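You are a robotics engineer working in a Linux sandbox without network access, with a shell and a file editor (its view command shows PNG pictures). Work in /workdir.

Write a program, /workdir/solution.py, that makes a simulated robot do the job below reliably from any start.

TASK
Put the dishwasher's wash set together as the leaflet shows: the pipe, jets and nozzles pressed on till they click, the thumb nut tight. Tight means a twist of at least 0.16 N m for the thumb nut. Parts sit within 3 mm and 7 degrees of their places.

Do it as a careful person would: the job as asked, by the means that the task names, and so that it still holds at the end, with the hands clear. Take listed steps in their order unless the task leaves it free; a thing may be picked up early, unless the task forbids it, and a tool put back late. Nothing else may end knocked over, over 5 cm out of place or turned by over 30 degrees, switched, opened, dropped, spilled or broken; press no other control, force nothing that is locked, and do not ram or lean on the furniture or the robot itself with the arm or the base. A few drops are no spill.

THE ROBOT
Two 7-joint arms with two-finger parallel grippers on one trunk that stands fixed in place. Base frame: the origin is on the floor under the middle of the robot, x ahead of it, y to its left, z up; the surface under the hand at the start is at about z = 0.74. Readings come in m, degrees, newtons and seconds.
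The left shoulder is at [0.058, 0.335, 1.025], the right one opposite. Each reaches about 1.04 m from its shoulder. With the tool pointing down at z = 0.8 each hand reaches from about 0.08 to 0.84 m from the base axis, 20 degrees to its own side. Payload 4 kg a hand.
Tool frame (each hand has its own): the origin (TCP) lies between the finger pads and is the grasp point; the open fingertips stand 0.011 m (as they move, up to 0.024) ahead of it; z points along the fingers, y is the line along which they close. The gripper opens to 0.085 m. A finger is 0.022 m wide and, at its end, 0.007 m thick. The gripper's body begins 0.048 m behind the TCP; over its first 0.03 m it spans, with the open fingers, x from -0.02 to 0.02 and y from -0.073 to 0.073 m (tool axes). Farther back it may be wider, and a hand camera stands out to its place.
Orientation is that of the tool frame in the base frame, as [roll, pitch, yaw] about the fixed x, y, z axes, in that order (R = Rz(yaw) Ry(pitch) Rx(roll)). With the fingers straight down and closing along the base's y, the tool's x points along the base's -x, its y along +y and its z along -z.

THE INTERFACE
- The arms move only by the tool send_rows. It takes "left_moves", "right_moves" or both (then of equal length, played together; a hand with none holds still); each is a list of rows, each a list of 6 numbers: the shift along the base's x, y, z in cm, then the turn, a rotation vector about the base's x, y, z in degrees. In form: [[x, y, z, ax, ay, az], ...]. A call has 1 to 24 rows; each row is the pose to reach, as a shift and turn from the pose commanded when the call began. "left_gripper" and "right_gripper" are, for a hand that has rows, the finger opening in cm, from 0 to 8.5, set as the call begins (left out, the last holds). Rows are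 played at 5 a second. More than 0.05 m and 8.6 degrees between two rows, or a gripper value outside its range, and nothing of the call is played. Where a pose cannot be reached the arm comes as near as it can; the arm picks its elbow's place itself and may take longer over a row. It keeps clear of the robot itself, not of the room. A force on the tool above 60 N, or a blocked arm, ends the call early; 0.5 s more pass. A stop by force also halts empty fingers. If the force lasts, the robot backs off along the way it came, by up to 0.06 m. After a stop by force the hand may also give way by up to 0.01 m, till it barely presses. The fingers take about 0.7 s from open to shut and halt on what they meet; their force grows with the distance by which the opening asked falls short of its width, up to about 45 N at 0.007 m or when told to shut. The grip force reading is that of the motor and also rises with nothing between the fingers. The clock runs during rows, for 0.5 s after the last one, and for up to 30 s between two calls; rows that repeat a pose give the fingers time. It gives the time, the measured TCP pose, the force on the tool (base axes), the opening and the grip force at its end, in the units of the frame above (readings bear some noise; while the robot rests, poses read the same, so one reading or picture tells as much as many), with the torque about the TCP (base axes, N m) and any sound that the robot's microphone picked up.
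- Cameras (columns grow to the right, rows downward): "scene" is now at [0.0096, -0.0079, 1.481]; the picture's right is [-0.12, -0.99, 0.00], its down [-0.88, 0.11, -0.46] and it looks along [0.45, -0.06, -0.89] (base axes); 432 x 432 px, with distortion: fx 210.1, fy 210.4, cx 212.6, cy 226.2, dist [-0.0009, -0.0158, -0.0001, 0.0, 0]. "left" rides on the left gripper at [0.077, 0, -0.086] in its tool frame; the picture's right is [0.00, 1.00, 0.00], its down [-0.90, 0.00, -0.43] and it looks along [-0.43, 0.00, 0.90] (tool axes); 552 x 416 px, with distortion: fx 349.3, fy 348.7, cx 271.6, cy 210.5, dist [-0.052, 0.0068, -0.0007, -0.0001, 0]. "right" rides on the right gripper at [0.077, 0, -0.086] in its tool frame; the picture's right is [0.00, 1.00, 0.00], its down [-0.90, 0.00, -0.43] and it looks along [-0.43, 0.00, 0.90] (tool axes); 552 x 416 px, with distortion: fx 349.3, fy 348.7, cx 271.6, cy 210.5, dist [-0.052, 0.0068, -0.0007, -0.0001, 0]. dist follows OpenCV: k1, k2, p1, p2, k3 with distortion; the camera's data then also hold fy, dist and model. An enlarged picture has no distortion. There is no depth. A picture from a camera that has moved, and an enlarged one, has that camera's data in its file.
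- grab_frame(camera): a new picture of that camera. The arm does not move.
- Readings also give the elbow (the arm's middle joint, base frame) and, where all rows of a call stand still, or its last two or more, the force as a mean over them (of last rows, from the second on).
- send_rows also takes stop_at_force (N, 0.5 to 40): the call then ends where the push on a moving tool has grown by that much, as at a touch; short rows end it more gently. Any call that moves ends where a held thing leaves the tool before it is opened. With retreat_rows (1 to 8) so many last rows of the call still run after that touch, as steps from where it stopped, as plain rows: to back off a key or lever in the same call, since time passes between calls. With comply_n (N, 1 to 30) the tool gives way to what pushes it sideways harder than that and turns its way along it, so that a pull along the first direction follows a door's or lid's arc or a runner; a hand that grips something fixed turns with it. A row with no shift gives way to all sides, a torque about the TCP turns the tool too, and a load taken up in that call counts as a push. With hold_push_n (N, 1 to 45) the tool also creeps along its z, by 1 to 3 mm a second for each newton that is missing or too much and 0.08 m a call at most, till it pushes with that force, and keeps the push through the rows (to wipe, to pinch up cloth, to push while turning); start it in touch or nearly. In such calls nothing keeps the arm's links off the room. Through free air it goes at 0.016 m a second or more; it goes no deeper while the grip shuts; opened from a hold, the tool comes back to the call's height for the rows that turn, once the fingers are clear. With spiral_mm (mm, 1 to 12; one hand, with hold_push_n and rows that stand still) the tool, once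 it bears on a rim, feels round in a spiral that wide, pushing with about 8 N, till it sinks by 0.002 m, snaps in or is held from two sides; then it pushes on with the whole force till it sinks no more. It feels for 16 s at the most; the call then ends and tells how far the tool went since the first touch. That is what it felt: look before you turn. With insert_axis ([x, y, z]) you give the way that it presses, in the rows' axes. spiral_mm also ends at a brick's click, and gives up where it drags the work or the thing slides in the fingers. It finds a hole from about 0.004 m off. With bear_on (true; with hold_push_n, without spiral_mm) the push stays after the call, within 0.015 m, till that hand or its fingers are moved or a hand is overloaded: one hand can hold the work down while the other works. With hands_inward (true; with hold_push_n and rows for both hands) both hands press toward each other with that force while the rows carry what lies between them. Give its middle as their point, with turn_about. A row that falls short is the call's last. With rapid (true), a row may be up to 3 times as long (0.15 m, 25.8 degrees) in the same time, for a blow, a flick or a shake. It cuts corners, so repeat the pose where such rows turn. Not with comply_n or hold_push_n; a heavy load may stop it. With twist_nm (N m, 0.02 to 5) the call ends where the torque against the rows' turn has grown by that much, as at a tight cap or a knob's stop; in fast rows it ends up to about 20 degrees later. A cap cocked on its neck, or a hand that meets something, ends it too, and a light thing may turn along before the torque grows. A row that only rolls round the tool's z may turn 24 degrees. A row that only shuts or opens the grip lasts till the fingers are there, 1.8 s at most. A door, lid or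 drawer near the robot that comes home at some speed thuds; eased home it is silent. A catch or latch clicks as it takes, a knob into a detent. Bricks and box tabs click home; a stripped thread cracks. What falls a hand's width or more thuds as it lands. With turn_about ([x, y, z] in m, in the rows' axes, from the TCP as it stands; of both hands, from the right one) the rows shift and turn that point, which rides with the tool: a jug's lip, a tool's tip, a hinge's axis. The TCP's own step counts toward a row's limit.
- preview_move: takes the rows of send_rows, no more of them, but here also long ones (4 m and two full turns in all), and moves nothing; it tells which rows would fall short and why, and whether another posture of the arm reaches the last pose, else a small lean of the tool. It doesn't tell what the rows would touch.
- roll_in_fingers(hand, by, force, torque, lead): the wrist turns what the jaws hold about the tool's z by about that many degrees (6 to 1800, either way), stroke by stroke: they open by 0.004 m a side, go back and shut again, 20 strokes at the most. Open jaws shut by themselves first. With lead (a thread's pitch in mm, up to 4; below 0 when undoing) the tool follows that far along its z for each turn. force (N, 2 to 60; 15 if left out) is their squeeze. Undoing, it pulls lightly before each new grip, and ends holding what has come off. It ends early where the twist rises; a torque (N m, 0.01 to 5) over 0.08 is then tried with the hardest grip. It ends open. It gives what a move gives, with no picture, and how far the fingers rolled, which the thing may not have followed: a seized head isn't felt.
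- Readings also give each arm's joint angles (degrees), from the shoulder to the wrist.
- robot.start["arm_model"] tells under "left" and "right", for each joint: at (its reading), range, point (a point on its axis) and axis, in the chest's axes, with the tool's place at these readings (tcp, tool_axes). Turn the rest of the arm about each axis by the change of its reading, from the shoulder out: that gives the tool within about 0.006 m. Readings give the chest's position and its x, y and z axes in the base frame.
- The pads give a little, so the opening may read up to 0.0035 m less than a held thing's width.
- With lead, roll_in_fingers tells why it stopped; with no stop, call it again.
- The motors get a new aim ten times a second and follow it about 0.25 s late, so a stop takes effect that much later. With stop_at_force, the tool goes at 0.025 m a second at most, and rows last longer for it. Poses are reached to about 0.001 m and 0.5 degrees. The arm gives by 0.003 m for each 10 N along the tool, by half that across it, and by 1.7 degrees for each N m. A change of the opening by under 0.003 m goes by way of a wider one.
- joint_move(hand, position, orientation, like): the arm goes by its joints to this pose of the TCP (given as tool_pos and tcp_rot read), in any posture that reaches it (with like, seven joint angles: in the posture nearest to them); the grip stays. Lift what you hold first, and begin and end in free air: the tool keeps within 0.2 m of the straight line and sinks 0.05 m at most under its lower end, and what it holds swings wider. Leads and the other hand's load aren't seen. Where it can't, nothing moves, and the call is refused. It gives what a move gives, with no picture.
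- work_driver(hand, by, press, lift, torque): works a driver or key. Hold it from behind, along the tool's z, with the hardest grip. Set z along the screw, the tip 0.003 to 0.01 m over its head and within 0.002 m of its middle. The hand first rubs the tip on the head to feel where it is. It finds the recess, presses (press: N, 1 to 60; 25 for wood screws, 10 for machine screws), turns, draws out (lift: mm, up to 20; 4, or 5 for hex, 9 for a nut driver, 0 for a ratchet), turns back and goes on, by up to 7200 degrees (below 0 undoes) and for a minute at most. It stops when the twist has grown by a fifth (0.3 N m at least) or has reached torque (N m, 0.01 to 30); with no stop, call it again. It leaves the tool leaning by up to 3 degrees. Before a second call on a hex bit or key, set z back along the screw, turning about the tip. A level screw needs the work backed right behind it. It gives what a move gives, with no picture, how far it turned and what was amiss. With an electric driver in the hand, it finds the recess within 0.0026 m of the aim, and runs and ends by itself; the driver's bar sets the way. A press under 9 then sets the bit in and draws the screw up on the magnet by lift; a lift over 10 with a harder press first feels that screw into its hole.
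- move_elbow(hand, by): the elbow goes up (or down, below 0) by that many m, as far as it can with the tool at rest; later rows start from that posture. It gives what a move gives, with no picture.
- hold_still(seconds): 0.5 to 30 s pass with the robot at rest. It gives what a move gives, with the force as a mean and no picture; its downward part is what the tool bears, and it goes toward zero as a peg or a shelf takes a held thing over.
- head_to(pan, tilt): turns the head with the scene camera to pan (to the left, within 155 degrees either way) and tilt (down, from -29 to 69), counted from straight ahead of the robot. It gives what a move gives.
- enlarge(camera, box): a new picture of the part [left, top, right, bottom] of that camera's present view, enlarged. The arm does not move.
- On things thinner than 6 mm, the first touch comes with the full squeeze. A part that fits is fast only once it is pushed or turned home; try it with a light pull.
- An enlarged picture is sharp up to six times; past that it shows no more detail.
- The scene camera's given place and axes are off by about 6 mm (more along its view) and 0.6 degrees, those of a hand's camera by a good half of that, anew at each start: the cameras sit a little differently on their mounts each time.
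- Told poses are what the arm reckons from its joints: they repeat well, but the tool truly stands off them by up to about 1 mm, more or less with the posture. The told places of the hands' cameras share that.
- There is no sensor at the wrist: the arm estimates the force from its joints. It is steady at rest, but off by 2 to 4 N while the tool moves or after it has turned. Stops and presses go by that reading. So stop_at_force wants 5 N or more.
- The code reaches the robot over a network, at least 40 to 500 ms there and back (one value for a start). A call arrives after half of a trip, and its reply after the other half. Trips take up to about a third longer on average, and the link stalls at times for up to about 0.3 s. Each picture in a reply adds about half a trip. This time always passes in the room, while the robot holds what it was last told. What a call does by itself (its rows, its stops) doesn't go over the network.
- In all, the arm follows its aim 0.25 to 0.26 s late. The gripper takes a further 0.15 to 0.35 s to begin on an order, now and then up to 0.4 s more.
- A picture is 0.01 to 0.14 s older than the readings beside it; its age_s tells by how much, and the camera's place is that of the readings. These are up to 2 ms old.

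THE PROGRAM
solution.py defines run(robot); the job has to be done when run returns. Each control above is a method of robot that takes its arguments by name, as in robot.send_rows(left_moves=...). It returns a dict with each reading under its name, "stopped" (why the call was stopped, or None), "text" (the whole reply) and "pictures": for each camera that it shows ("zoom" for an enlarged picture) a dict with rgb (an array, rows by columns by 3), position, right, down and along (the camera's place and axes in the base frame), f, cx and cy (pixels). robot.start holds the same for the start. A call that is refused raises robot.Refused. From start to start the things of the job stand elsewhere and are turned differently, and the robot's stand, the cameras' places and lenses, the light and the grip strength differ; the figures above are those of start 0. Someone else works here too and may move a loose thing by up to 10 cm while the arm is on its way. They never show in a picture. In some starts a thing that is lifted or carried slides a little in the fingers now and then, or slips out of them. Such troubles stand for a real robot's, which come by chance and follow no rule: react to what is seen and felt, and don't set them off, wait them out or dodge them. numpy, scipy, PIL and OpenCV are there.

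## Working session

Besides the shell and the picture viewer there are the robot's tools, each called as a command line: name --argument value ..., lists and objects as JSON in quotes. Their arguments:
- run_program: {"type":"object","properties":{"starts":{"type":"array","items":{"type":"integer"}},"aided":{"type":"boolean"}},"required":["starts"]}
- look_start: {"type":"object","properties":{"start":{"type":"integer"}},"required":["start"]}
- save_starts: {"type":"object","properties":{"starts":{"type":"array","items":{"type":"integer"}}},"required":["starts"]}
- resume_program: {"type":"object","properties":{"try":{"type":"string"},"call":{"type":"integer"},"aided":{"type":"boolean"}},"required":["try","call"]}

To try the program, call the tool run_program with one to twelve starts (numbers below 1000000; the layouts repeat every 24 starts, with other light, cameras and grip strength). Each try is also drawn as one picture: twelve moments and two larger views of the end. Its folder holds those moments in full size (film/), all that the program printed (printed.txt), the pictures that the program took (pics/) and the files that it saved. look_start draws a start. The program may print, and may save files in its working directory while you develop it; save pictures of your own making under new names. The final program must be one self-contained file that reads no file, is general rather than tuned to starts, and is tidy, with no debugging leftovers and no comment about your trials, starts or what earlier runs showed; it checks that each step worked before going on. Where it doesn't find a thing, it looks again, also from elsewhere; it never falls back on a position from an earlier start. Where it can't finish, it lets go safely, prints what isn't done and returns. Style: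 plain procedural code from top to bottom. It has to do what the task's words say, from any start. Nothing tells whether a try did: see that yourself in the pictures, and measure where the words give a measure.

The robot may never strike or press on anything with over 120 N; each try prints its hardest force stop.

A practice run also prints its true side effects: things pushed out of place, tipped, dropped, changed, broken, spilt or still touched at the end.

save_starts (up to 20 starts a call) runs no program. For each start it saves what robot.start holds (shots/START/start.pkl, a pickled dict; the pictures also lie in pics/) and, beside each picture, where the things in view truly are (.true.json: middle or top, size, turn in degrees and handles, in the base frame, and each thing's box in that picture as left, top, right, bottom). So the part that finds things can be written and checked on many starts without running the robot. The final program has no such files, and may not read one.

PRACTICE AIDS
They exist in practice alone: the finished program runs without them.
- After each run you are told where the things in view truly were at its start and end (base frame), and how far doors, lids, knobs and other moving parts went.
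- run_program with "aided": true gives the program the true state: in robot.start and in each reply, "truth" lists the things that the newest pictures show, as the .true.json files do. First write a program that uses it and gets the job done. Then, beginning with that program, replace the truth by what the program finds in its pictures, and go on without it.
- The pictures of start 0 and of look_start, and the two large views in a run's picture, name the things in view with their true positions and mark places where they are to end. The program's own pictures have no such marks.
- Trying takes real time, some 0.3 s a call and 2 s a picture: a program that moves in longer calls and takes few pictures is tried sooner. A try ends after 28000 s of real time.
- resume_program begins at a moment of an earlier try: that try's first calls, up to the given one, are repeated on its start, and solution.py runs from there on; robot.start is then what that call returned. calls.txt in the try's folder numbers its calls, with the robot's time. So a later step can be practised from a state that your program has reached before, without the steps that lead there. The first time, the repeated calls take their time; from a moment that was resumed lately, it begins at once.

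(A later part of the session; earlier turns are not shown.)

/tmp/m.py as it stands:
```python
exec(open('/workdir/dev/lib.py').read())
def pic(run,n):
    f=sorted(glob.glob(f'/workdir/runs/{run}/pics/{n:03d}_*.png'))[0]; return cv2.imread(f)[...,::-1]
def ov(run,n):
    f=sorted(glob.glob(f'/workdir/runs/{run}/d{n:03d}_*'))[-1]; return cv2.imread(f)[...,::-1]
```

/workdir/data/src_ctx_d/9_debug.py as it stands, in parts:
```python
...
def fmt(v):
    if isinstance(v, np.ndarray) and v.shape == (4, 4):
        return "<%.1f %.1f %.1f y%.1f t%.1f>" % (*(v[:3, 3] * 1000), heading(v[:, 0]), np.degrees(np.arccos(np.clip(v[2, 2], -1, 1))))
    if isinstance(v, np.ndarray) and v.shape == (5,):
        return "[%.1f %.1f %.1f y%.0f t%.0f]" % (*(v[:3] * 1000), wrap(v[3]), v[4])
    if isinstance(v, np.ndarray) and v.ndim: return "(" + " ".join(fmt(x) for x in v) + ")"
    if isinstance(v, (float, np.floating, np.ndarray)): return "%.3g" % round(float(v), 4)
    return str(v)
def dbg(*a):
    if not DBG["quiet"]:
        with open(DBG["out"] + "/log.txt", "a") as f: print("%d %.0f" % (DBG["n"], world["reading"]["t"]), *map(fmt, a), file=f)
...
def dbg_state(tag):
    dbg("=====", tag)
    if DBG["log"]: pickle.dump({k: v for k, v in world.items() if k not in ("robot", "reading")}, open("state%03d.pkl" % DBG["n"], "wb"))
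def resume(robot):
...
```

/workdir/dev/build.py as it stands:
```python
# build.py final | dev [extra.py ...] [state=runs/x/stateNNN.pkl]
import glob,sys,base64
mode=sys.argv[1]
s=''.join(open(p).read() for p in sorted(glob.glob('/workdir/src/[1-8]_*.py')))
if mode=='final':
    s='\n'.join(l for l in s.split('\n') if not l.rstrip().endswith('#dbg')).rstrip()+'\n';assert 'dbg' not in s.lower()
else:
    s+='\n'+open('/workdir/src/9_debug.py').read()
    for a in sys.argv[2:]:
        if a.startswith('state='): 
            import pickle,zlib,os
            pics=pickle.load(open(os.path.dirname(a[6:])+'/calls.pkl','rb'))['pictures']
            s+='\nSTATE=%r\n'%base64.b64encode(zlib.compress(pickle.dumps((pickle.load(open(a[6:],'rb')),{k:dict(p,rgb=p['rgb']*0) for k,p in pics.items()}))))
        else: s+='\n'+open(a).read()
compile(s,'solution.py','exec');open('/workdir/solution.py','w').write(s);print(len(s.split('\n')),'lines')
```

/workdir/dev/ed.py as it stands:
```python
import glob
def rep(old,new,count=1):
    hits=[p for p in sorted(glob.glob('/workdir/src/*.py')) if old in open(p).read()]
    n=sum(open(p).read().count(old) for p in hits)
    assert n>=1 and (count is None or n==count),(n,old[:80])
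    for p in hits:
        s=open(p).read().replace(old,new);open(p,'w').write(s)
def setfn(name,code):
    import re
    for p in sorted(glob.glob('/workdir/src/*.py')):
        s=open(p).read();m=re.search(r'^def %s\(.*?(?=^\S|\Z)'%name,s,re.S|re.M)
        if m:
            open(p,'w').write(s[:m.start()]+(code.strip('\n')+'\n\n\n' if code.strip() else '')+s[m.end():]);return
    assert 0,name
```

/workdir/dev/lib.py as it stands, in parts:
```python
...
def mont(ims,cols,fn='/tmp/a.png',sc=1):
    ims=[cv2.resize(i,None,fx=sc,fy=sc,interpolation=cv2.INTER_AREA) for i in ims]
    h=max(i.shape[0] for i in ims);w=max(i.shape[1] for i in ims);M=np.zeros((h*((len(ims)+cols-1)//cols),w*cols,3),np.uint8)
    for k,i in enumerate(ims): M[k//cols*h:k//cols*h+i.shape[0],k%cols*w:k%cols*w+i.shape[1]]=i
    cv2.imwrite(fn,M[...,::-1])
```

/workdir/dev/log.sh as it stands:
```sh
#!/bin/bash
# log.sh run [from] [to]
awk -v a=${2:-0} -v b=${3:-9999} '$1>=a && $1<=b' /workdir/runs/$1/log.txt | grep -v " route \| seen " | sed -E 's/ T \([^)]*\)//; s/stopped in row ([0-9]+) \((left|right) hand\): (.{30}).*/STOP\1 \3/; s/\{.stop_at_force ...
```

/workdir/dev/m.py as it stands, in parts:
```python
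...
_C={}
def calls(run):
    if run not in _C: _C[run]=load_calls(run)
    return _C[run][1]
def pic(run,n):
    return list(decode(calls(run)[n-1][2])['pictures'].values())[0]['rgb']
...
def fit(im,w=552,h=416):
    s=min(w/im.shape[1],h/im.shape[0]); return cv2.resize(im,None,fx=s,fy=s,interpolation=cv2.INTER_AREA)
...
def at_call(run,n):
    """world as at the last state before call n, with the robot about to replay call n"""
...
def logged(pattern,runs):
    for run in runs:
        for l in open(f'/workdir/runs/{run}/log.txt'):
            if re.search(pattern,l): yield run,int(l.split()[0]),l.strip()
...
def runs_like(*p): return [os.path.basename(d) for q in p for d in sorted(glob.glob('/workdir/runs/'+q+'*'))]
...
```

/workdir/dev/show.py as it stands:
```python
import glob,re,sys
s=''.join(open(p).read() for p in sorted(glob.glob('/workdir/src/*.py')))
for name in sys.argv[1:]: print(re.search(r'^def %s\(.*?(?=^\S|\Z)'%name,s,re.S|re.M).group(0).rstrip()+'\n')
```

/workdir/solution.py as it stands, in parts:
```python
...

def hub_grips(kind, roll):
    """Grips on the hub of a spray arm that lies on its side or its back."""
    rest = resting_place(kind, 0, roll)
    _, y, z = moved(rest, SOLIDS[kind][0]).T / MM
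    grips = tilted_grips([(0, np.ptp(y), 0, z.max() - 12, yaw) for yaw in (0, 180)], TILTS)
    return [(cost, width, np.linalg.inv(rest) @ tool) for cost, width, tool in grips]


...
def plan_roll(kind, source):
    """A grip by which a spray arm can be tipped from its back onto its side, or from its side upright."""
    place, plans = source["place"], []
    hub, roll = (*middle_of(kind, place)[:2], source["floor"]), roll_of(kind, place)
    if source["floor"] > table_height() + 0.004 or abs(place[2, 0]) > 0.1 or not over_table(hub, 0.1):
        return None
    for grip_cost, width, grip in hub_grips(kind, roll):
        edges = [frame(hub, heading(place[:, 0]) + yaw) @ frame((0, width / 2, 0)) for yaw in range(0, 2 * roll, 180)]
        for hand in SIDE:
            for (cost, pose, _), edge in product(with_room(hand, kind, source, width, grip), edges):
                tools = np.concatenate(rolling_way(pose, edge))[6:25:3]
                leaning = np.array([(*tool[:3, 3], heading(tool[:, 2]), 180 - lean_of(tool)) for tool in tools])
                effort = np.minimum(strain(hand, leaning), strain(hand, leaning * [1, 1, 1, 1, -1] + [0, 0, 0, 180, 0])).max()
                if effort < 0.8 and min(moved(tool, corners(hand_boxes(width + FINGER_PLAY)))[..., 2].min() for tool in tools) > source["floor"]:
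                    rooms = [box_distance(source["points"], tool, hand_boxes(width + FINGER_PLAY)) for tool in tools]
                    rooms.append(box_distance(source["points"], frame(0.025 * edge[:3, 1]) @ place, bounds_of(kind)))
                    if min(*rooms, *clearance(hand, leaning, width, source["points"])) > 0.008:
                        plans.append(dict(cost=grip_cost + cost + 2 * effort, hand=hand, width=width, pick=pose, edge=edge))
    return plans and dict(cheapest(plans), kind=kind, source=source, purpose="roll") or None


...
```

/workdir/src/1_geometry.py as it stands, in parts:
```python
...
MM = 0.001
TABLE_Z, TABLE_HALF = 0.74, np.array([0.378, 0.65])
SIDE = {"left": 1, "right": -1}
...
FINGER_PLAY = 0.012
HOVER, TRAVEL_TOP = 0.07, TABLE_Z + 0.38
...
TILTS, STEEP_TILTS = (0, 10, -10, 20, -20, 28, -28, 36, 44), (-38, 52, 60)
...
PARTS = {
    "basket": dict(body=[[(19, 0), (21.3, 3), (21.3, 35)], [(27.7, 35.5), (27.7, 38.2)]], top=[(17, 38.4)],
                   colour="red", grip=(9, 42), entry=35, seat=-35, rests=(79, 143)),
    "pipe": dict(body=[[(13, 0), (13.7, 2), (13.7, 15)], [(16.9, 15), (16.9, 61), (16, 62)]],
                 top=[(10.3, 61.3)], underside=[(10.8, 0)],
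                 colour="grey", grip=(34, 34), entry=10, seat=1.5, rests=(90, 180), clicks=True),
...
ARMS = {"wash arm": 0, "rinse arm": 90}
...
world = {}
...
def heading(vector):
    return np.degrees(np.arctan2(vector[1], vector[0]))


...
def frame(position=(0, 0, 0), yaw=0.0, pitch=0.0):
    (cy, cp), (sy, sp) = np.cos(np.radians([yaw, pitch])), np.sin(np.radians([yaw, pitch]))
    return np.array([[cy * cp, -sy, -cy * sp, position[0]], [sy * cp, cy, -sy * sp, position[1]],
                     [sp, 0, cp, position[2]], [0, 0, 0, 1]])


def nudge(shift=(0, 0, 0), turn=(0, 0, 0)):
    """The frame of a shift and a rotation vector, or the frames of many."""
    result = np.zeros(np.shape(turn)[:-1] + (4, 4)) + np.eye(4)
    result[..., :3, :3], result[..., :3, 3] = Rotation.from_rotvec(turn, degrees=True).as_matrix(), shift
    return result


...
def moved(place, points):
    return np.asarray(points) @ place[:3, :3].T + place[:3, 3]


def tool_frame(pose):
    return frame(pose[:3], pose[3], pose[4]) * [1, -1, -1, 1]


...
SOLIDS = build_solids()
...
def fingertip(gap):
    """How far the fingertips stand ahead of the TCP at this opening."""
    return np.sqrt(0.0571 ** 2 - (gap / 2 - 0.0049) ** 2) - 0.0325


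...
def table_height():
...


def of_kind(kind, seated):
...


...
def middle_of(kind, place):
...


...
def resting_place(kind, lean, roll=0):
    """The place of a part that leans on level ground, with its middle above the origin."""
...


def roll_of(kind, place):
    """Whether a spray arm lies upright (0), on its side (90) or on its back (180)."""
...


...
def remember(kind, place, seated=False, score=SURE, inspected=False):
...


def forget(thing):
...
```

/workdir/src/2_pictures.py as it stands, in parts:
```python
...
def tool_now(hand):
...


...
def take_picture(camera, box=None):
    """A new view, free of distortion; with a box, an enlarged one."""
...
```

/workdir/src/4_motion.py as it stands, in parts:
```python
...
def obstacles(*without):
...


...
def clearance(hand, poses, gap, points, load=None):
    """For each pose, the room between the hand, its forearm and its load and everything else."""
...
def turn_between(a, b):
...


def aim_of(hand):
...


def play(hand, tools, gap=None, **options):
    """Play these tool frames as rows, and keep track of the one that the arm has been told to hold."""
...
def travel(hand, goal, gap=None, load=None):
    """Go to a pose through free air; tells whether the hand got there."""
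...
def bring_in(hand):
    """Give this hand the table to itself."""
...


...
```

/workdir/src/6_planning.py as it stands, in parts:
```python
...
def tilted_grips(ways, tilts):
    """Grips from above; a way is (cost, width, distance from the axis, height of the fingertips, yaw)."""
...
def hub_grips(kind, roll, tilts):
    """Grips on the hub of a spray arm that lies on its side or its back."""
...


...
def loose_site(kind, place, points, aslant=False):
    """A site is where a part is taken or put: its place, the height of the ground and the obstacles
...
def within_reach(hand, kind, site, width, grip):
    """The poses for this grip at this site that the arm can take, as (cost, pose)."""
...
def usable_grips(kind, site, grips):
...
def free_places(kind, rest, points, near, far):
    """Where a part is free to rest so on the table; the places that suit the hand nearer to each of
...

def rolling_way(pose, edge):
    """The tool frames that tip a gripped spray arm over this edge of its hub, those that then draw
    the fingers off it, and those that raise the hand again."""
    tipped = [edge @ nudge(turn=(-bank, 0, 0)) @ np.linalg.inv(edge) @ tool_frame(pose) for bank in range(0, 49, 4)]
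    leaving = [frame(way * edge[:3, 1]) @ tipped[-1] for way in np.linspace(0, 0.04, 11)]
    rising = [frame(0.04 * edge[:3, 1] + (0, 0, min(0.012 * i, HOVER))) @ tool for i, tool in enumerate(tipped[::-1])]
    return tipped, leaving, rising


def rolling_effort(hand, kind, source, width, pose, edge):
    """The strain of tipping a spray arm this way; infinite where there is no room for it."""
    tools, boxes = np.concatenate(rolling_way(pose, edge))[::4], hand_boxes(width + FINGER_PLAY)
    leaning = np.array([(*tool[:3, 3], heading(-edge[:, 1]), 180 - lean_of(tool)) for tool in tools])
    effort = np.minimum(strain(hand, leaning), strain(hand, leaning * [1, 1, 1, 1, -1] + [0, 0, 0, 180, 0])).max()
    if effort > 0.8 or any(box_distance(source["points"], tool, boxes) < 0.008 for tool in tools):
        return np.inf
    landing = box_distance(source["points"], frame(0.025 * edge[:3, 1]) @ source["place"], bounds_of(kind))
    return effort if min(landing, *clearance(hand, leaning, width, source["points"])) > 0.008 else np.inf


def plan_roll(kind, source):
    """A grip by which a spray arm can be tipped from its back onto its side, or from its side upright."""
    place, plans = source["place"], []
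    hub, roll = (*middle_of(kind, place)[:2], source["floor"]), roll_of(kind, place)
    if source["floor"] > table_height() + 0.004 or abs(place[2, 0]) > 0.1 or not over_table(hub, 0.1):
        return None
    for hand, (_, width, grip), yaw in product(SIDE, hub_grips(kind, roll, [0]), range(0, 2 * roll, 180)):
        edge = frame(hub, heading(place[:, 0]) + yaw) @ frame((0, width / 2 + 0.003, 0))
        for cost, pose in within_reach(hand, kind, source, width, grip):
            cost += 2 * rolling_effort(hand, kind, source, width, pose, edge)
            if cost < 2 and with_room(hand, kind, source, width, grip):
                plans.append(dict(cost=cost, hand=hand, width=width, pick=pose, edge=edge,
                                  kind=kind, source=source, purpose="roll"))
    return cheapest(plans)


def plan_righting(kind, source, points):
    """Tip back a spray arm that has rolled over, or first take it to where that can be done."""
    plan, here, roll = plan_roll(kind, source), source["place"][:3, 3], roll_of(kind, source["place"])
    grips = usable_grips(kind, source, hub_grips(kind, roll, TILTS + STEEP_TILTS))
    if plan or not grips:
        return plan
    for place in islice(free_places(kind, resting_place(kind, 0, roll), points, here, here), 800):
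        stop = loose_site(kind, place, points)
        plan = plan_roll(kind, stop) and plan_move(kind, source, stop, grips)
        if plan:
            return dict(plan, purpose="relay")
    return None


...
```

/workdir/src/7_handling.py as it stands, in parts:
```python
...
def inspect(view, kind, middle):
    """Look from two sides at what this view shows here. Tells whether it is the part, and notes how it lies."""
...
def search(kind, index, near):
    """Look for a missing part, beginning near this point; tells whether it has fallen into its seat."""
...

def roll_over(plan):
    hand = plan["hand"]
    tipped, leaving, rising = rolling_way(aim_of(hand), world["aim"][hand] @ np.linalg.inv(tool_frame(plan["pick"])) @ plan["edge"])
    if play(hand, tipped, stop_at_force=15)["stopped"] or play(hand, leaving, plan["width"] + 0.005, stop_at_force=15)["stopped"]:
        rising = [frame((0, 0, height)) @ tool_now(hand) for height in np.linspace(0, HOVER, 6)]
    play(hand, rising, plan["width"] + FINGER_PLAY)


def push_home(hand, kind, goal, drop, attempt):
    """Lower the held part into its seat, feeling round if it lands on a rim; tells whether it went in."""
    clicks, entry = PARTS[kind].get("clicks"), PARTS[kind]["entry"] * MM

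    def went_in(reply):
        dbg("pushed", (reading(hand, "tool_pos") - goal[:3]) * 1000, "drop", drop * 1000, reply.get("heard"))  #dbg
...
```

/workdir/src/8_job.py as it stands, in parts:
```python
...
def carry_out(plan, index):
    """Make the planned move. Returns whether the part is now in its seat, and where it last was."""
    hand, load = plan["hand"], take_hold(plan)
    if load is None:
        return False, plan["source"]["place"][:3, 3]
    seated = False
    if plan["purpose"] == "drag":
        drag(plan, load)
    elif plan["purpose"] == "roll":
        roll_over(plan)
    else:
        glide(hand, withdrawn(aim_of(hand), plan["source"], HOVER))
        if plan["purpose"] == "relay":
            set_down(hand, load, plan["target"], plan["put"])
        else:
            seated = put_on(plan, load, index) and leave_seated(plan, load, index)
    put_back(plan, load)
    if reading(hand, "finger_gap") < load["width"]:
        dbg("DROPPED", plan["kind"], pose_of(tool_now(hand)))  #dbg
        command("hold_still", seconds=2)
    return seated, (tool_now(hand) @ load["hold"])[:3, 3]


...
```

```bash
cd /workdir; cat > /tmp/t2.py <<'E'
exec(open('/workdir/dev/m.py').read())
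import time
for run in runs_like('037','028'):
  for kind in ARMS:
    n=[n for _,n,l in logged(r"===== \('%s"%kind,[run])][0]
    at_call(run,n+1)
    th=of_kind(kind,False)[0];pts=obstacles(th)
    for roll in (90,180):
        place=th['place']@resting_place(kind,0,roll);t=time.time();src=loose_site(kind,place,pts)
        p=plan_righting(kind,src,pts)
        if not p: print(run,kind,roll,roll_of(kind,place),'%.1f'%(time.time()-t),fmt(place),len(usable_grips(kind,src,hub_grips(kind,roll,TILTS))),len(list(free_places(kind,resting_place(kind,0,roll),pts,place[:3,3],place[:3,3]))))
  _C.clear()
E
python /tmp/t2.py; python dev/show.py within_reach with_room plan_move
```

```text
037_start102 rinse arm 180 180 0.1 <550.0 -319.4 761.0 y2.0 t180.0> 0 1202
037_start104 rinse arm 180 180 0.2 <607.2 -59.5 761.0 y172.0 t180.0> 0 842
037_start105 wash arm 180 180 0.2 <600.5 238.9 764.0 y0.0 t180.0> 0 688
037_start105 rinse arm 180 180 0.1 <719.2 -64.1 761.0 y84.0 t180.0> 0 1230
def within_reach(hand, kind, site, width, grip):
    """The poses for this grip at this site that the arm can take, as (cost, pose)."""
    spins = range(0, 360, 15 if spins_freely(kind, site["place"]) else 180)
    poses = np.array([pose_of(site["place"] @ frame(yaw=spin) @ grip) for spin in spins])
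    lifts = lift_needed(poses, width, site["floor"])
    poses[:, 2] += lifts
    efforts = np.maximum(strain(hand, poses), strain(hand, np.array([withdrawn(pose, site, site["rise"]) for pose in poses])))
    return [(cost + 60 * lift, pose) for cost, pose, lift in zip(efforts, poses, lifts)
            if cost < 1 and lift < 0.009 and TILT_RANGE[0] <= round(pose[4]) <= TILT_RANGE[1]]

def with_room(hand, kind, site, width, grip):
    """Those of the poses within reach where the hand has room, as (cost, pose, drop)."""
    key, gap = (hand, grip.tobytes()), width + FINGER_PLAY
    if key not in site["options"]:
        site["options"][key] = []
        for cost, pose in within_reach(hand, kind, site, width, grip):
            drop = next((z for z in site["drops"] if clearance(hand, [raised(pose, z)], gap, site["points"]) > 0.003), None)
            if drop is not None:
                room = clearance(hand, [withdrawn(pose, site, way) for way in np.linspace(drop, site["rise"], 4)], gap, site["points"])
                cost += 1.5 * max(0, 1 - room.min() / 0.012) + 1 - room.mean() / AMPLE_ROOM
                if room.min() > 0.003:
                    site["options"][key].append((cost, pose, drop))
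    return site["options"][key]

def plan_move(kind, source, target, grips):
    """The easiest way for one hand to take a part from one site to the other, or None."""
    best = dict(cost=np.inf)
    for grip_cost, width, grip in sorted(grips, key=lambda grip: grip[0]):
        for hand in SIDE:
            base = grip_cost + 0.2 * (hand in world["parked"])
            if base >= best["cost"]:
                continue
            picks = with_room(hand, kind, source, width, grip)
            puts = with_room(hand, kind, target, width, grip) if picks else []
            rolls = [[to_polar(hand, option[1])[3] for option in options] for options in (picks, puts)]
            for (pick_cost, pick, _), pick_roll in zip(picks, rolls[0]):
                for (put_cost, put, drop), put_roll in zip(puts, rolls[1]):
                    cost = base + pick_cost + put_cost + (abs(pick_roll - wrist_roll(hand)) + abs(put_roll - pick_roll)) / 600
                    if cost < best["cost"]:
                        best = dict(cost=cost, hand=hand, width=width, pick=pick, put=put, drop=drop)
    return dict(best, kind=kind, source=source, target=target, purpose="seat") if "hand" in best else None
```

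```bash
cd /workdir; cat > /tmp/t4.py <<'E'
exec(open('/workdir/dev/m.py').read())
for run,kind in [('037_start102','rinse arm'),('037_start105','wash arm')]:
    n=[n for _,n,l in logged(r"===== \('%s"%kind,[run])][0]
    at_call(run,n+1)
    th=of_kind(kind,False)[0];pts=obstacles(th)
    print([(t['kind'],fmt(np.linalg.inv(th['place'])@t['place'])) for t in world['things'] if np.linalg.norm((t['place']-th['place'])[:2,3])<.1])
    place=th['place']@resting_place(kind,0,180);src=loose_site(kind,place,pts)
    _,w,g=hub_grips(kind,180,[0])[0]
    for hand in SIDE:
        print([(c,fmt(p),clearance(hand,[p],w+.012,src['points'])) for c,p in within_reach(hand,kind,src,w,g)])
E
python /tmp/t4.py
```

```text
[('nozzle', '<35.3 -58.7 0.4 y-2.0 t0.0>'), ('rinse arm', '<0.0 0.0 0.0 y0.0 t0.0>')]
[]
[(np.float64(0.0), '[550.0 -319.4 773.5 y2 t0]', array([0.0007]))]
[('wash arm', '<0.0 0.0 0.0 y0.0 t0.0>'), ('spacer', '<58.4 77.0 1.1 y0.0 t0.0>'), ('jet', '<-38.6 82.9 1.1 y0.0 t0.0>')]
[(np.float64(0.0), '[600.5 238.9 775.3 y0 t0]', array([-0.0051])), (np.float64(0.8699772256060214), '[600.5 238.9 775.3 y-180 t0]', array([-0.0051]))]
[]
```

```bash
cd /workdir; python - <<'E'
exec(open('dev/ed.py').read())
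setfn('hub_grips','''
def hub_grips(kind, roll, tilts=(0,), depths=(11,), slants=(0,)):
    """Grips on the hub of a spray arm that lies on its side or its back."""
    rest = resting_place(kind, 0, roll)
    _, y, z = moved(rest, SOLIDS[kind][0]).T / MM
    ways = [(6 / depth + abs(slant) / 20, np.ptp(y), 0, z.max() - depth, yaw + slant)
            for depth, slant, yaw in product(depths, slants, (0, 180))]
    return [(cost, width, np.linalg.inv(rest) @ tool) for cost, width, tool in tilted_grips(ways, tilts)]
''')
rep("hub_grips(kind, roll, [0])","hub_grips(kind, roll)")
rep('''    grips = usable_grips(kind, source, hub_grips(kind, roll, TILTS + STEEP_TILTS))
''','''    slants = np.multiply((0, -1, 1) if roll == 180 else (0,), PARTS[kind]["slant"])
    grips = usable_grips(kind, source, hub_grips(kind, roll, TILTS + STEEP_TILTS, (11, 7), slants))
''')
E
sed -i 's/hub_grips(kind,roll,TILTS)/hub_grips(kind,roll,TILTS,(11,7))/' /tmp/t2.py; python /tmp/t2.py; python dev/build.py dev dev/x_roll.py state=runs/037_start100/state031.pkl
```

```text
037_start105 wash arm 180 180 0.9 <600.5 238.9 764.0 y0.0 t180.0> 0 688
2330 lines
```

resume_program --try "037_start100" --call 31

```text
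start 100: the program ran to its end; ended at 640 s after 197 calls; force stops 0; side effects: none; picture: runs/040_start100/film.png
truly, at the start (base frame, m): sump plate middle [0.42, -0.054, 0.844], turned -90.0 degrees; filter basket middle [0.618, 0.087, 0.768], turned 39.0 degrees; filter basket middle [0.608, -0.159, 0.768], turned -106.0 degrees; bearing ring middle [0.388, 0.327, 0.745], turned -59.0 degrees; wash arm middle [0.517, 0.305, 0.752], turned -96.0 degrees; spacer middle [0.299, 0.209, 0.752], turned -80.0 degrees; rinse arm middle [0.774, -0.276, 0.75], turned 158.0 degrees; overflow pipe middle [0.406, -0.476, 0.771], turned 27.0 degrees; wash jet middle [0.313, 0.155, 0.748], turned 8.0 degrees; wash jet middle [0.296, 0.322, 0.748], turned -15.0 degrees; wash jet middle [0.435, 0.265, 0.748], turned -55.0 degrees; wash jet middle [0.422, 0.172, 0.748], turned 117.0 degrees; rinse nozzle middle [0.415, -0.354, 0.748], turned 84.0 degrees; rinse nozzle middle [0.291, -0.501, 0.748], turned 54.0 degrees; rinse nozzle middle [0.335, -0.248, 0.748], turned -31.0 degrees; rinse nozzle middle [0.3, -0.3, 0.748], turned 39.0 degrees
truly, at the end (base frame, m): sump plate middle [0.42, -0.054, 0.844], turned -90.0 degrees; filter basket middle [0.618, 0.087, 0.768], turned 39.0 degrees; filter basket middle [0.608, -0.159, 0.768], turned -106.0 degrees; bearing ring middle [0.388, 0.327, 0.745], turned -59.0 degrees; wash arm middle [0.559, 0.456, 0.752], turned -148.0 degrees; spacer middle [0.299, 0.209, 0.752], turned -80.0 degrees; rinse arm middle [0.597, -0.372, 0.75], turned 149.0 degrees; overflow pipe middle [0.406, -0.476, 0.771], turned 27.0 degrees; wash jet middle [0.313, 0.155, 0.748], turned 8.0 degrees; wash jet middle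 [0.296, 0.322, 0.748], turned -15.0 degrees; wash jet middle [0.435, 0.265, 0.748], turned -55.0 degrees; wash jet middle [0.422, 0.172, 0.748], turned 117.0 degrees; rinse nozzle middle [0.415, -0.354, 0.748], turned 84.0 degrees; rinse nozzle middle [0.291, -0.501, 0.748], turned 54.0 degrees; rinse nozzle middle [0.3, -0.3, 0.748], turned 39.0 degrees; thumb nut middle [0.393, -0.275, 0.748], turned -162.0 degrees
wash arm 0
rinse arm 0
```

```bash
cd /workdir; dev/log.sh 040_start100 | head -130
```

```text
0 68 TIP relay
4 83    >  f12 [517.3 305.9 775.4 y84 t0] F (-1.1 -1.2 1.5) gap 54.3
5 85 gripped (0.177 -0.238 0.317) 42 (-1.5 -1.3 0.9)
8 93    >  f8 [556.7 463.5 775.7 y30 t0] F (-1.5 1.7 -0.2) gap 42
10 96 TIP roll
19 117 INSPECTED wash arm <555.5 462.5 740.2 y-150.6 t0.0> 0.669
19 117 ===== side
19 117 SEARCH wash arm (0.557 0.464 0.764)
21 129 stray left 0.107 (0.7 0.583 0.803)
24 139 stray left 0.0437 (0.592 0.598 0.803)
27 148 stray left 0.15 (0.317 0.372 0.803)
29 154 table <610.1 -42.7 740.0 y-0.2 t0.0> 0.694
37 154 stray scene 0.222 (0.973 0.567 0.752)
39 168 stray left 0.174 (0.36 0.361 0.752)
41 172 stray left 0.202 (0.412 0.255 0.778)
43 177 stray left 0.117 (0.511 0.487 0.803)
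45 182 stray left 0.167 (0.255 0.525 0.803)
48 190 stray left 0.106 (0.863 0.413 0.778)
50 196 stray left 0.126 (0.823 0.594 0.752)
52 200 stray left 0.0793 (0.809 0.592 0.752)
54 206 stray left 0.0495 (0.811 0.57 0.803)
56 214 stray left 0.159 (0.244 0.254 0.778)
58 223 stray left 0.189 (0.963 0.443 0.803)
60 231 stray left 0.0201 (0.737 -0.0661 0.752)
62 237 stray left 0.197 (0.398 0.139 0.778)
64 244 stray left 0.16 (0.979 0.407 0.778)
67 257 stray right 0.132 (0.838 0.0715 0.778)
69 263 stray right 0.192 (0.385 -0.135 0.801)
71 269 stray right 0.209 (0.387 -0.025 0.801)
71 269 TIP roll
76 287    >  f12 [555.4 462.3 775.0 y29 t0] F (-2.4 -0.7 1.3) gap 54.3
77 290 gripped (0.118 -0.108 -0.0438) 42 (-1.6 -0.3 -0.1)
78 293    >  f15 [572.6 432.3 781.9 y30 t0] F (-0.2 0.7 -3.8) gap 42
79 296    >  f15 [592.5 398.0 780.9 y29 t-0] F (-1.4 -1.5 0.5) gap 47.6
80 300 ===== back
80 300 SEARCH wash arm (0.575 0.428 0.834)
85 311 measured wash arm <559.3 455.1 740.0 y31.3 t0.0> 0.903
85 311 TAKEN FOR UPRIGHT
93 330 INSPECTED wash arm <559.7 455.2 740.2 y-148.1 t0.0> 0.684
93 330 TIP relay
97 353    >  f12 [767.8 -274.9 771.3 y-22 t10] F (-0.5 -1.9 0.7) gap 44.5
98 355 gripped (-0.2 -0.388 0.136) 32 (-1.4 -0.2 1.6)
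101 363    >  f8 [590.0 -372.3 774.7 y-30 t10] F (-0.6 1 0.2) gap 32
103 366 TIP roll
111 382 INSPECTED rinse arm <595.4 -375.4 740.2 y149.9 t0.0> 0.712
111 382 ===== side
111 382 SEARCH rinse arm (0.591 -0.373 0.761)
113 393 stray right 0.172 (0.396 -0.277 0.751)
115 398 stray right 0.185 (0.443 -0.675 0.751)
117 403 stray right 0.15 (0.465 -0.185 0.8)
119 407 table <611.1 -43.1 740.0 y-0.3 t0.0> 0.675
127 407 stray scene 0.266 (0.976 0.568 0.751)
129 421 stray right 0.301 (0.395 -0.279 0.751)
131 426 stray right 0.112 (0.593 -0.338 0.751)
133 431 stray right 0.169 (0.267 -0.58 0.798)
135 438 stray right 0.219 (0.236 -0.026 0.751)
137 444 stray right 0.199 (0.425 -0.177 0.847)
139 449 stray right 0.285 (0.24 -0.134 0.775)
141 457 stray right 0.117 (0.809 -0.691 0.798)
143 463 stray right 0.211 (0.462 -0.0473 0.8)
145 470 stray right 0.145 (0.408 -0.055 0.8)
147 476 stray right 0.173 (0.234 -0.386 0.798)
149 484 stray right 0.13 (0.862 0.0065 0.751)
151 491 stray right 0.171 (0.408 -0.055 0.8)
153 498 stray right 0.199 (0.434 -0.121 0.847)
155 506 stray right 0.222 (0.262 -0.0982 0.798)
157 514 stray right 0.1 (0.973 -0.6 0.775)
160 522 stray right 0.191 (0.361 -0.209 0.8)
162 530 stray right 0.214 (0.242 -0.0821 0.775)
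164 539 stray right 0.205 (0.408 -0.053 0.8)
166 545 stray right 0.192 (0.246 -0.102 0.798)
168 551 stray right 0.209 (0.37 -0.131 0.8)
171 563 stray right 0.146 (0.981 -0.592 0.798)
173 570 stray right 0.213 (0.859 0.0846 0.751)
175 579 stray right 0.24 (0.372 -0.0288 0.8)
177 586 stray right 0.187 (0.239 0.156 0.798)
177 586 TIP roll
181 600    >  f12 [595.4 -375.6 770.6 y-30 t-0] F (-2 -1.4 0.3) gap 44.5
182 602 gripped (0.27 -0.0114 0.229) 32 (-2.1 -1.3 1.7)
183 605    >  f15 [580.1 -402.4 772.8 y-30 t0] F (-0.8 1.7 -2.6) gap 32
184 608    >  f15 [560.1 -436.9 773.6 y-30 t0] F (1.4 -0.8 1.5) gap 37.2
185 612 ===== back
185 612 SEARCH rinse arm (0.575 -0.411 0.828)
190 618 measured rinse arm <596.7 -371.7 740.0 y149.5 t0.0> 0.935
190 618 TAKEN FOR UPRIGHT
197 634 INSPECTED rinse arm <596.9 -371.8 740.2 y149.2 t0.0> 0.742
197 634 ===== end
```

```bash
cd /workdir; python - <<'E'
exec(open('dev/ed.py').read())
setfn('rolling_way','''
def rolling_way(pose, width, edge, back=12):
    """The tool frames that lean the open hand back, those that tip a spray arm over this edge of its
    hub, those that draw the fingers off it, and those that raise the hand again."""
    def banked(tool, axis, angles):
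        return [axis @ nudge(turn=(-angle, 0, 0)) @ np.linalg.inv(axis) @ tool for angle in angles]

    upright = tool_frame(pose)
    tips = frame(moved(upright, (0, 0, fingertip(width))), heading(edge[:, 0]))
    leaning = banked(upright, tips, np.linspace(0, -back, 5))
    tipping = banked(leaning[-1], edge, np.linspace(0, back + 48, 13))
    leaving = [frame(way * edge[:3, 1]) @ tipping[-1] for way in np.linspace(0, 0.04, 11)]
    rising = [frame(0.04 * edge[:3, 1] + (0, 0, min(0.012 * i, HOVER))) @ tool
              for i, tool in enumerate(banked(tipping[-1], edge, np.linspace(0, -48, 13)))]
    return leaning, tipping, leaving, rising
''')
rep("np.concatenate(rolling_way(pose, edge))[::4]","np.concatenate(rolling_way(pose, width, edge))[::4]")
rep("frame((0, width / 2 + 0.003, 0))","frame((0, width / 2, 0))")
setfn('roll_over','''
def roll_over(plan):
    """Tip the gripped spray arm far enough for it to come down a quarter turn on."""
    hand, width = plan["hand"], plan["width"]
    edge = world["aim"][hand] @ np.linalg.inv(tool_frame(plan["pick"])) @ plan["edge"]
    *strokes, rising = rolling_way(aim_of(hand), width, edge)
    for tools, gap in zip(strokes, (width + FINGER_PLAY, 0, width + 0.0035)):
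        play(hand, tools[:1], gap)
        if play(hand, tools, stop_at_force=20)["stopped"]:
            rising = [frame((0, 0, height)) @ tool_now(hand) for height in (0, 0, *np.linspace(0, HOVER, 6))]
            break
    play(hand, rising, width + FINGER_PLAY)
''')
E
cat > dev/x_roll.py <<'E'
_measure_loose = measure_loose
def tip(kind, flip, back):
    global measure_loose
    rolling_way.__defaults__ = (back,)
    for _ in range(3):
        thing = of_kind(kind, False)[0]
        thing["inspected"] = True
        if flip: thing["place"] = thing["place"] @ frame((0, 0, PARTS[kind]["top"][0][1] * MM), pitch=180); measure_loose = lambda *a: None
        flip = False
        plan = plan_righting(kind, loose_site(kind, thing["place"], obstacles(thing)), obstacles(thing))
        dbg("TIP", plan and plan["purpose"], roll_of(kind, thing["place"]))
        carry_out(dict(plan, thing=thing), 0)
        if plan["purpose"] == "roll": break
    measure_loose = _measure_loose
    dbg_state("rolled")
    hand = plan["hand"]; middle = moved(plan["edge"], (0, 0.012, 0.012))
    travel(hand, np.array([*middle[:2], TABLE_Z + 0.1, *plan["pick"][3:]]), 0.08)
    view = take_picture(hand)
    measure_loose(hand, kind, frame((*middle[:2], table_height()), plan["pick"][3]))
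    inspect(view, kind, middle)
    print(kind, roll_of(kind, of_kind(kind, False)[0]["place"]))
    return roll_of(kind, of_kind(kind, False)[0]["place"])
def run(robot):
    resume(robot)
    world["aim"] = {hand: tool_now(hand) for hand in SIDE}
    for kind in ARMS:
        try:
            tip(kind, True, 24) and tip(kind, True, 12) and tip(kind, False, 12) and tip(kind, False, 12)
        except Exception: traceback.print_exc()
    dbg_state("end")
E
python dev/build.py dev dev/x_roll.py state=runs/037_start100/state031.pkl
```

```text
2333 lines
```

resume_program --try "037_start100" --call 31

```text
start 100: the program ran to its end; ended at 225 s after 61 calls; force stops 0; side effects: none; picture: runs/041_start100/film.png
truly, at the start (base frame, m): sump plate middle [0.42, -0.054, 0.844], turned -90.0 degrees; filter basket middle [0.618, 0.087, 0.768], turned 39.0 degrees; filter basket middle [0.608, -0.159, 0.768], turned -106.0 degrees; bearing ring middle [0.388, 0.327, 0.745], turned -59.0 degrees; wash arm middle [0.517, 0.305, 0.752], turned -96.0 degrees; spacer middle [0.299, 0.209, 0.752], turned -80.0 degrees; rinse arm middle [0.774, -0.276, 0.75], turned 158.0 degrees; overflow pipe middle [0.406, -0.476, 0.771], turned 27.0 degrees; wash jet middle [0.313, 0.155, 0.748], turned 8.0 degrees; wash jet middle [0.296, 0.322, 0.748], turned -15.0 degrees; wash jet middle [0.435, 0.265, 0.748], turned -55.0 degrees; wash jet middle [0.422, 0.172, 0.748], turned 117.0 degrees; rinse nozzle middle [0.415, -0.354, 0.748], turned 84.0 degrees; rinse nozzle middle [0.291, -0.501, 0.748], turned 54.0 degrees; rinse nozzle middle [0.335, -0.248, 0.748], turned -31.0 degrees; rinse nozzle middle [0.3, -0.3, 0.748], turned 39.0 degrees
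truly, at the end (base frame, m): sump plate middle [0.42, -0.054, 0.844], turned -90.0 degrees; filter basket middle [0.618, 0.087, 0.768], turned 39.0 degrees; filter basket middle [0.608, -0.159, 0.768], turned -106.0 degrees; bearing ring middle [0.388, 0.327, 0.745], turned -59.0 degrees; wash arm middle [0.598, 0.394, 0.752], turned -155.0 degrees; spacer middle [0.299, 0.209, 0.752], turned -80.0 degrees; rinse arm middle [0.58, -0.474, 0.75], turned 141.0 degrees; overflow pipe middle [0.406, -0.476, 0.771], turned 27.0 degrees; wash jet middle [0.313, 0.155, 0.748], turned 8.0 degrees; wash jet middle [0.296, 0.322, 0.748], turned -15.0 degrees; wash jet middle [0.435, 0.265, 0.748], turned -55.0 degrees; wash jet middle [0.422, 0.172, 0.748], turned 117.0 degrees; rinse nozzle middle [0.415, -0.354, 0.748], turned 84.0 degrees; rinse nozzle middle [0.291, -0.501, 0.748], turned 54.0 degrees; rinse nozzle middle [0.3, -0.3, 0.748], turned 39.0 degrees; thumb nut middle [0.393, -0.275, 0.748], turned -162.0 degrees
Traceback (most recent call last):
  File "solution.py", line 2328, in run
    tip(kind, True, 24) and tip(kind, True, 12) and tip(kind, False, 12) and tip(kind, False, 12)
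    ~~~^^^^^^^^^^^^^^^^
  File "solution.py", line 2321, in tip
    print(kind, roll_of(kind, of_kind(kind, False)[0]["place"]))
                              ~~~~~~~~~~~~~~~~~~~~^^^
IndexError: list index out of range
rinse arm 0
```

```bash
cd /workdir; dev/log.sh 041_start100 | head -130
```

```text
0 68 TIP relay 180
4 83    >  f12 [517.4 306.1 775.1 y84 t0] F (-1.2 -2.3 1.7) gap 54.3
5 85 gripped (0.378 0.0616 0.0168) 42 (-0.9 -2 1.1)
8 93    >  f8 [556.5 463.4 775.3 y30 t0] F (2.1 0.9 0.7) gap 42
10 96 TIP roll 180
13 103    >  f12 [557.1 463.8 775.3 y30 t0] F (1.5 -1 3.1) gap 54.3
14 105 gripped (-0.0451 -0.513 -0.344) 42 (0.7 -2.3 -0.3)
16 108    >  f20 [552.2 470.8 773.7 y30 t-0] F (1.6 2.6 0.5) gap 54.3
18 113    >  f20 [578.5 426.6 783.5 y30 t-0] F (-6.4 2.5 6.5) gap 0
20 118    >  f20 [598.6 392.5 781.5 y30 t-0] F (-1.9 0.4 4) gap 47.6
21 122 ===== rolled
24 124 measured wash arm <593.9 429.7 740.2 y30.1 t0.0> 0.183
31 142 INSPECTED wash arm <579.7 429.3 793.2 y36.1 t13.5> 0.311
31 142 TIP relay 180
35 167    >  f12 [767.7 -276.8 771.7 y-22 t10] F (1.6 0.8 1) gap 44.5
36 169 gripped (0.12 0.0762 0.636) 32 (-0.9 0.7 2.5)
39 177    >  f8 [583.4 -456.4 775.0 y-30 t10] F (-0.7 -0.5 -1.9) gap 32
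41 180 TIP roll 180
44 187    >  f12 [584.6 -457.4 773.9 y-30 t-0] F (-0.5 1.5 0.6) gap 44.5
45 189 gripped (-0.362 -0.458 0.729) 32 (-0.5 1 3.8)
47 192    >  f20 [590.3 -448.5 771.9 y-30 t0] F (-1.1 0.6 -0.3) gap 44.5
49 196    >  f20 [588.0 -457.9 781.7 y-30 t1] F (0.6 -2.5 0.4) gap 0 STOP5 the held thing left the tool; 
50 199 ===== rolled
50 199 RECOVER right (-7.7 44.4 -0.2 78.3 11.9 61.4 -28.2)
50 199 REFUSED send_rows row 1 steps farther than a row can; nothing moved
51 202    > joint_move {'hand': 'right', 'position': [0.4965478118598546, -0.43587525322364046, 1.12], 'orientation': [180.0, 0.0, -12.953913098448], 'like': [-12.9539130
54 205 measured rinse arm <580.4 -474.8 740.2 y-30.4 t0.0> 0.833
60 219 INSPECTED rinse arm <580.2 -474.5 740.2 y-39.0 t0.0> 0.754
60 219 ===== end
```

```bash
cd /workdir; python - <<'E'
exec(open('/workdir/dev/m.py').read())
run='041_start100'
for n in range(14,24):
    nm,a,r=calls(run)[n-1]; print(n,nm,a.get('left_gripper'),r.get('left_finger_gap'),r.get('left_finger_force'),r.get('left_wrist_force'),r.get('heard'),list(r['pictures']))
ns=[n for n in range(12,61) if calls(run)[n-1][0] in('grab_frame','enlarge')];print(ns)
mont([fit(pic(run,n)) for n in (23,27,53,54)],2)
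E
```

```text
14 send_rows 0.0 0.042 36.4 [0.7, -2.3, -0.3] None []
15 send_rows 5.4 0.0543 0.0 [0.4, -2.3, -1.2] None []
16 send_rows None 0.0543 0.0 [1.6, 2.6, 0.5] None []
17 send_rows 0.0 0.0 26.4 [0.4, 2.9, 22.3] None []
18 send_rows None 0.0 26.6 [-6.4, 2.5, 6.5] None []
19 send_rows 4.550000000000001 0.0472 0.1 [-1.0, 1.9, 3.4] None []
20 send_rows None 0.0476 0.0 [-1.9, 0.4, 4.0] None []
21 send_rows 5.4 0.0549 0.1 [0.0, -0.7, -0.6] None []
22 send_rows 8.0 0.0809 0.0 [1.7, -1.0, -0.8] None []
23 grab_frame None None None None None ['left']
[12, 23, 24, 26, 27, 30, 31, 34, 43, 53, 54, 56, 57, 59, 60]
```

View /tmp/a.png

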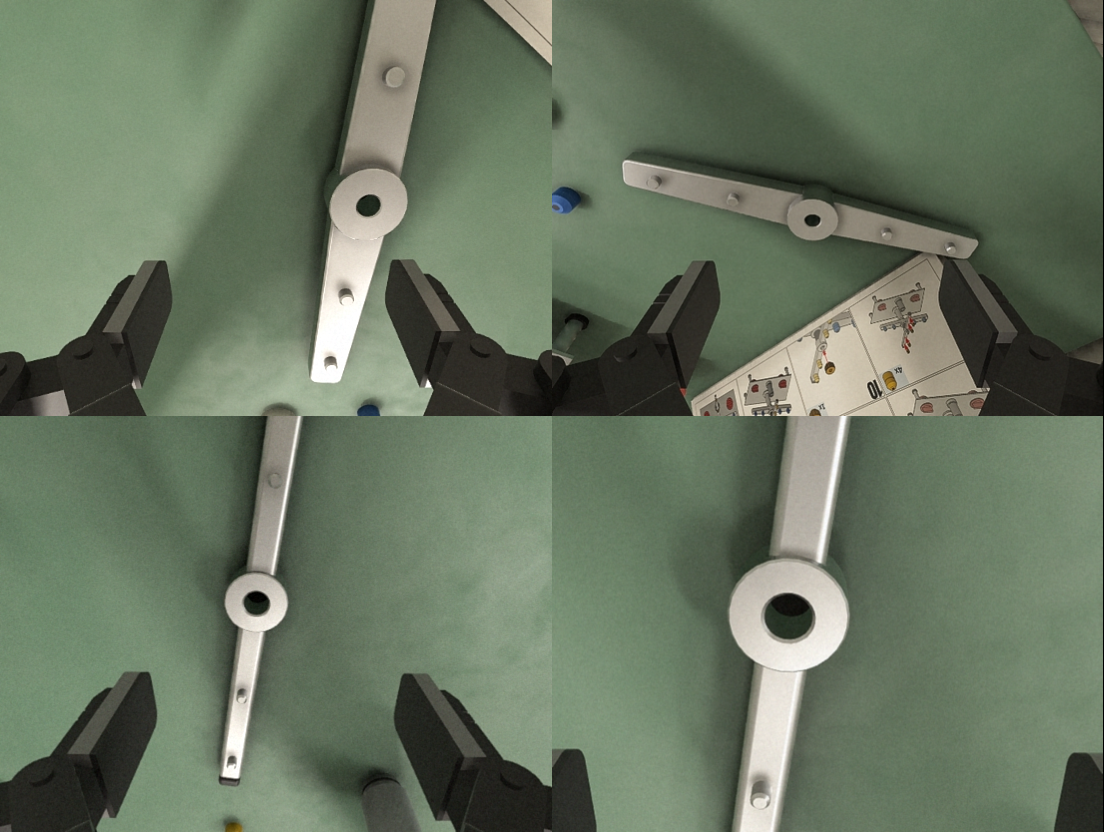

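```bash
cd /workdir; python - <<'E'
exec(open('dev/ed.py').read())
setfn('rolling_way','''
def rolling_way(pose, width, edge, back=10):
    """The tool frames that lean the open hand back, those that tip a spray arm over this edge of its
    hub, and those that draw the fingers off it."""
    def banked(tool, axis, angles):
        return [axis @ nudge(turn=(-angle, 0, 0)) @ np.linalg.inv(axis) @ tool for angle in angles]

    tips = frame(moved(tool_frame(pose), (0, 0, fingertip(width))), heading(edge[:, 0]))
    leaning = banked(tool_frame(pose), tips, np.linspace(0, -back, 4))
    tipping = banked(leaning[-1], edge, np.linspace(0, back + 50, 13))
    return leaning, tipping, [frame(way * edge[:3, 1]) @ tipping[-1] for way in np.linspace(0, 0.04, 12)]
''')
setfn('roll_over','''
def roll_over(plan):
    """Tip the gripped spray arm far enough for it to come down a quarter turn on."""
    hand, width, upright = plan["hand"], plan["width"], world["aim"][plan["hand"]]
    edge = upright @ np.linalg.inv(tool_frame(plan["pick"])) @ plan["edge"]
    for tools, gap in zip(rolling_way(aim_of(hand), width, edge), (width + FINGER_PLAY, 0, width + 0.003)):
        if play(hand, tools[:1], gap)["stopped"] or play(hand, tools, stop_at_force=20)["stopped"]:
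            break
    tool = world["aim"][hand]
    rising = [nudge(tool[:3, 3] + (0, 0, HOVER * min(1, 2 * share)), max(0, 2 * share - 1) * turn_between(tool, upright))
              @ frame(-tool[:3, 3]) @ tool for share in np.linspace(0, 1, 15)]
    play(hand, rising, width + FINGER_PLAY)
''')
E
cat > dev/x_roll.py <<'E'
_measure_loose = measure_loose
def tip(kind, flip, back):
    global measure_loose
    rolling_way.__defaults__ = (back,)
    for _ in range(3):
        thing = of_kind(kind, False)[0]
        thing["inspected"] = True
        if flip: thing["place"] = thing["place"] @ frame((0, 0, PARTS[kind]["top"][0][1] * MM), pitch=180); measure_loose = lambda *a: None
        flip = False
        plan = plan_righting(kind, loose_site(kind, thing["place"], obstacles(thing)), obstacles(thing))
        dbg("TIP", plan and plan["purpose"], roll_of(kind, thing["place"]))
        _, last = carry_out(dict(plan, thing=thing), 0)
        if plan["purpose"] == "roll": break
    measure_loose = _measure_loose
    dbg_state("rolled")
    search(kind, 0, last)
    thing = of_kind(kind, False)[0]; hand = plan["hand"]; middle = middle_of(kind, thing["place"])
    bring_in(hand); travel(hand, np.array([*middle[:2], TABLE_Z + 0.1, *plan["pick"][3:]]), 0.08)
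    view = take_picture(hand)
    seen = measure_loose(hand, kind, frame((*middle[:2], table_height()), heading(thing["place"][:, 0])))
    if not thing["inspected"]:
        forget(thing)
        if not inspect(view, kind, middle) and seen is not None: remember(kind, seen)
    roll = roll_of(kind, of_kind(kind, False)[0]["place"]); print(kind, back, roll)
    return roll
def run(robot):
    resume(robot)
    world["aim"] = {hand: tool_now(hand) for hand in SIDE}
    for kind in ARMS:
        try:
            (tip(kind, True, 0.1) or tip(kind, True, 13)) and tip(kind, True, 0.1) and tip(kind, False, 0.1) and tip(kind, False, 0.1)
        except Exception: traceback.print_exc()
    dbg_state("end")
E
python dev/build.py dev dev/x_roll.py state=runs/037_start100/state031.pkl
```

```text
2332 lines
```

resume_program --try "037_start100" --call 31

```text
start 100: the program ran to its end; ended at 375 s after 120 calls; force stops 0; side effects: none; picture: runs/042_start100/film.png
truly, at the start (base frame, m): sump plate middle [0.42, -0.054, 0.844], turned -90.0 degrees; filter basket middle [0.618, 0.087, 0.768], turned 39.0 degrees; filter basket middle [0.608, -0.159, 0.768], turned -106.0 degrees; bearing ring middle [0.388, 0.327, 0.745], turned -59.0 degrees; wash arm middle [0.517, 0.305, 0.752], turned -96.0 degrees; spacer middle [0.299, 0.209, 0.752], turned -80.0 degrees; rinse arm middle [0.774, -0.276, 0.75], turned 158.0 degrees; overflow pipe middle [0.406, -0.476, 0.771], turned 27.0 degrees; wash jet middle [0.313, 0.155, 0.748], turned 8.0 degrees; wash jet middle [0.296, 0.322, 0.748], turned -15.0 degrees; wash jet middle [0.435, 0.265, 0.748], turned -55.0 degrees; wash jet middle [0.422, 0.172, 0.748], turned 117.0 degrees; rinse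 nozzle middle [0.415, -0.354, 0.748], turned 84.0 degrees; rinse nozzle middle [0.291, -0.501, 0.748], turned 54.0 degrees; rinse nozzle middle [0.335, -0.248, 0.748], turned -31.0 degrees; rinse nozzle middle [0.3, -0.3, 0.748], turned 39.0 degrees
truly, at the end (base frame, m): sump plate middle [0.42, -0.054, 0.844], turned -90.0 degrees; filter basket middle [0.618, 0.087, 0.768], turned 39.0 degrees; filter basket middle [0.608, -0.159, 0.768], turned -106.0 degrees; bearing ring middle [0.388, 0.327, 0.745], turned -59.0 degrees; wash arm middle [0.571, 0.437, 0.752], turned -153.0 degrees; spacer middle [0.299, 0.209, 0.752], turned -80.0 degrees; rinse arm middle [0.592, -0.455, 0.75], turned 148.0 degrees; overflow pipe middle [0.406, -0.476, 0.771], turned 27.0 degrees; wash jet middle [0.313, 0.155, 0.748], turned 8.0 degrees; wash jet middle [0.296, 0.322, 0.748], turned -15.0 degrees; wash jet middle [0.435, 0.265, 0.748], turned -55.0 degrees; wash jet middle [0.422, 0.172, 0.748], turned 117.0 degrees; rinse nozzle middle [0.415, -0.354, 0.748], turned 84.0 degrees; rinse nozzle middle [0.291, -0.501, 0.748], turned 54.0 degrees; rinse nozzle middle [0.3, -0.3, 0.748], turned 39.0 degrees; thumb nut middle [0.393, -0.275, 0.748], turned -162.0 degrees
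wash arm 0.1 90
wash arm 0.1 0
rinse arm 0.1 0
rinse arm 13 0
```

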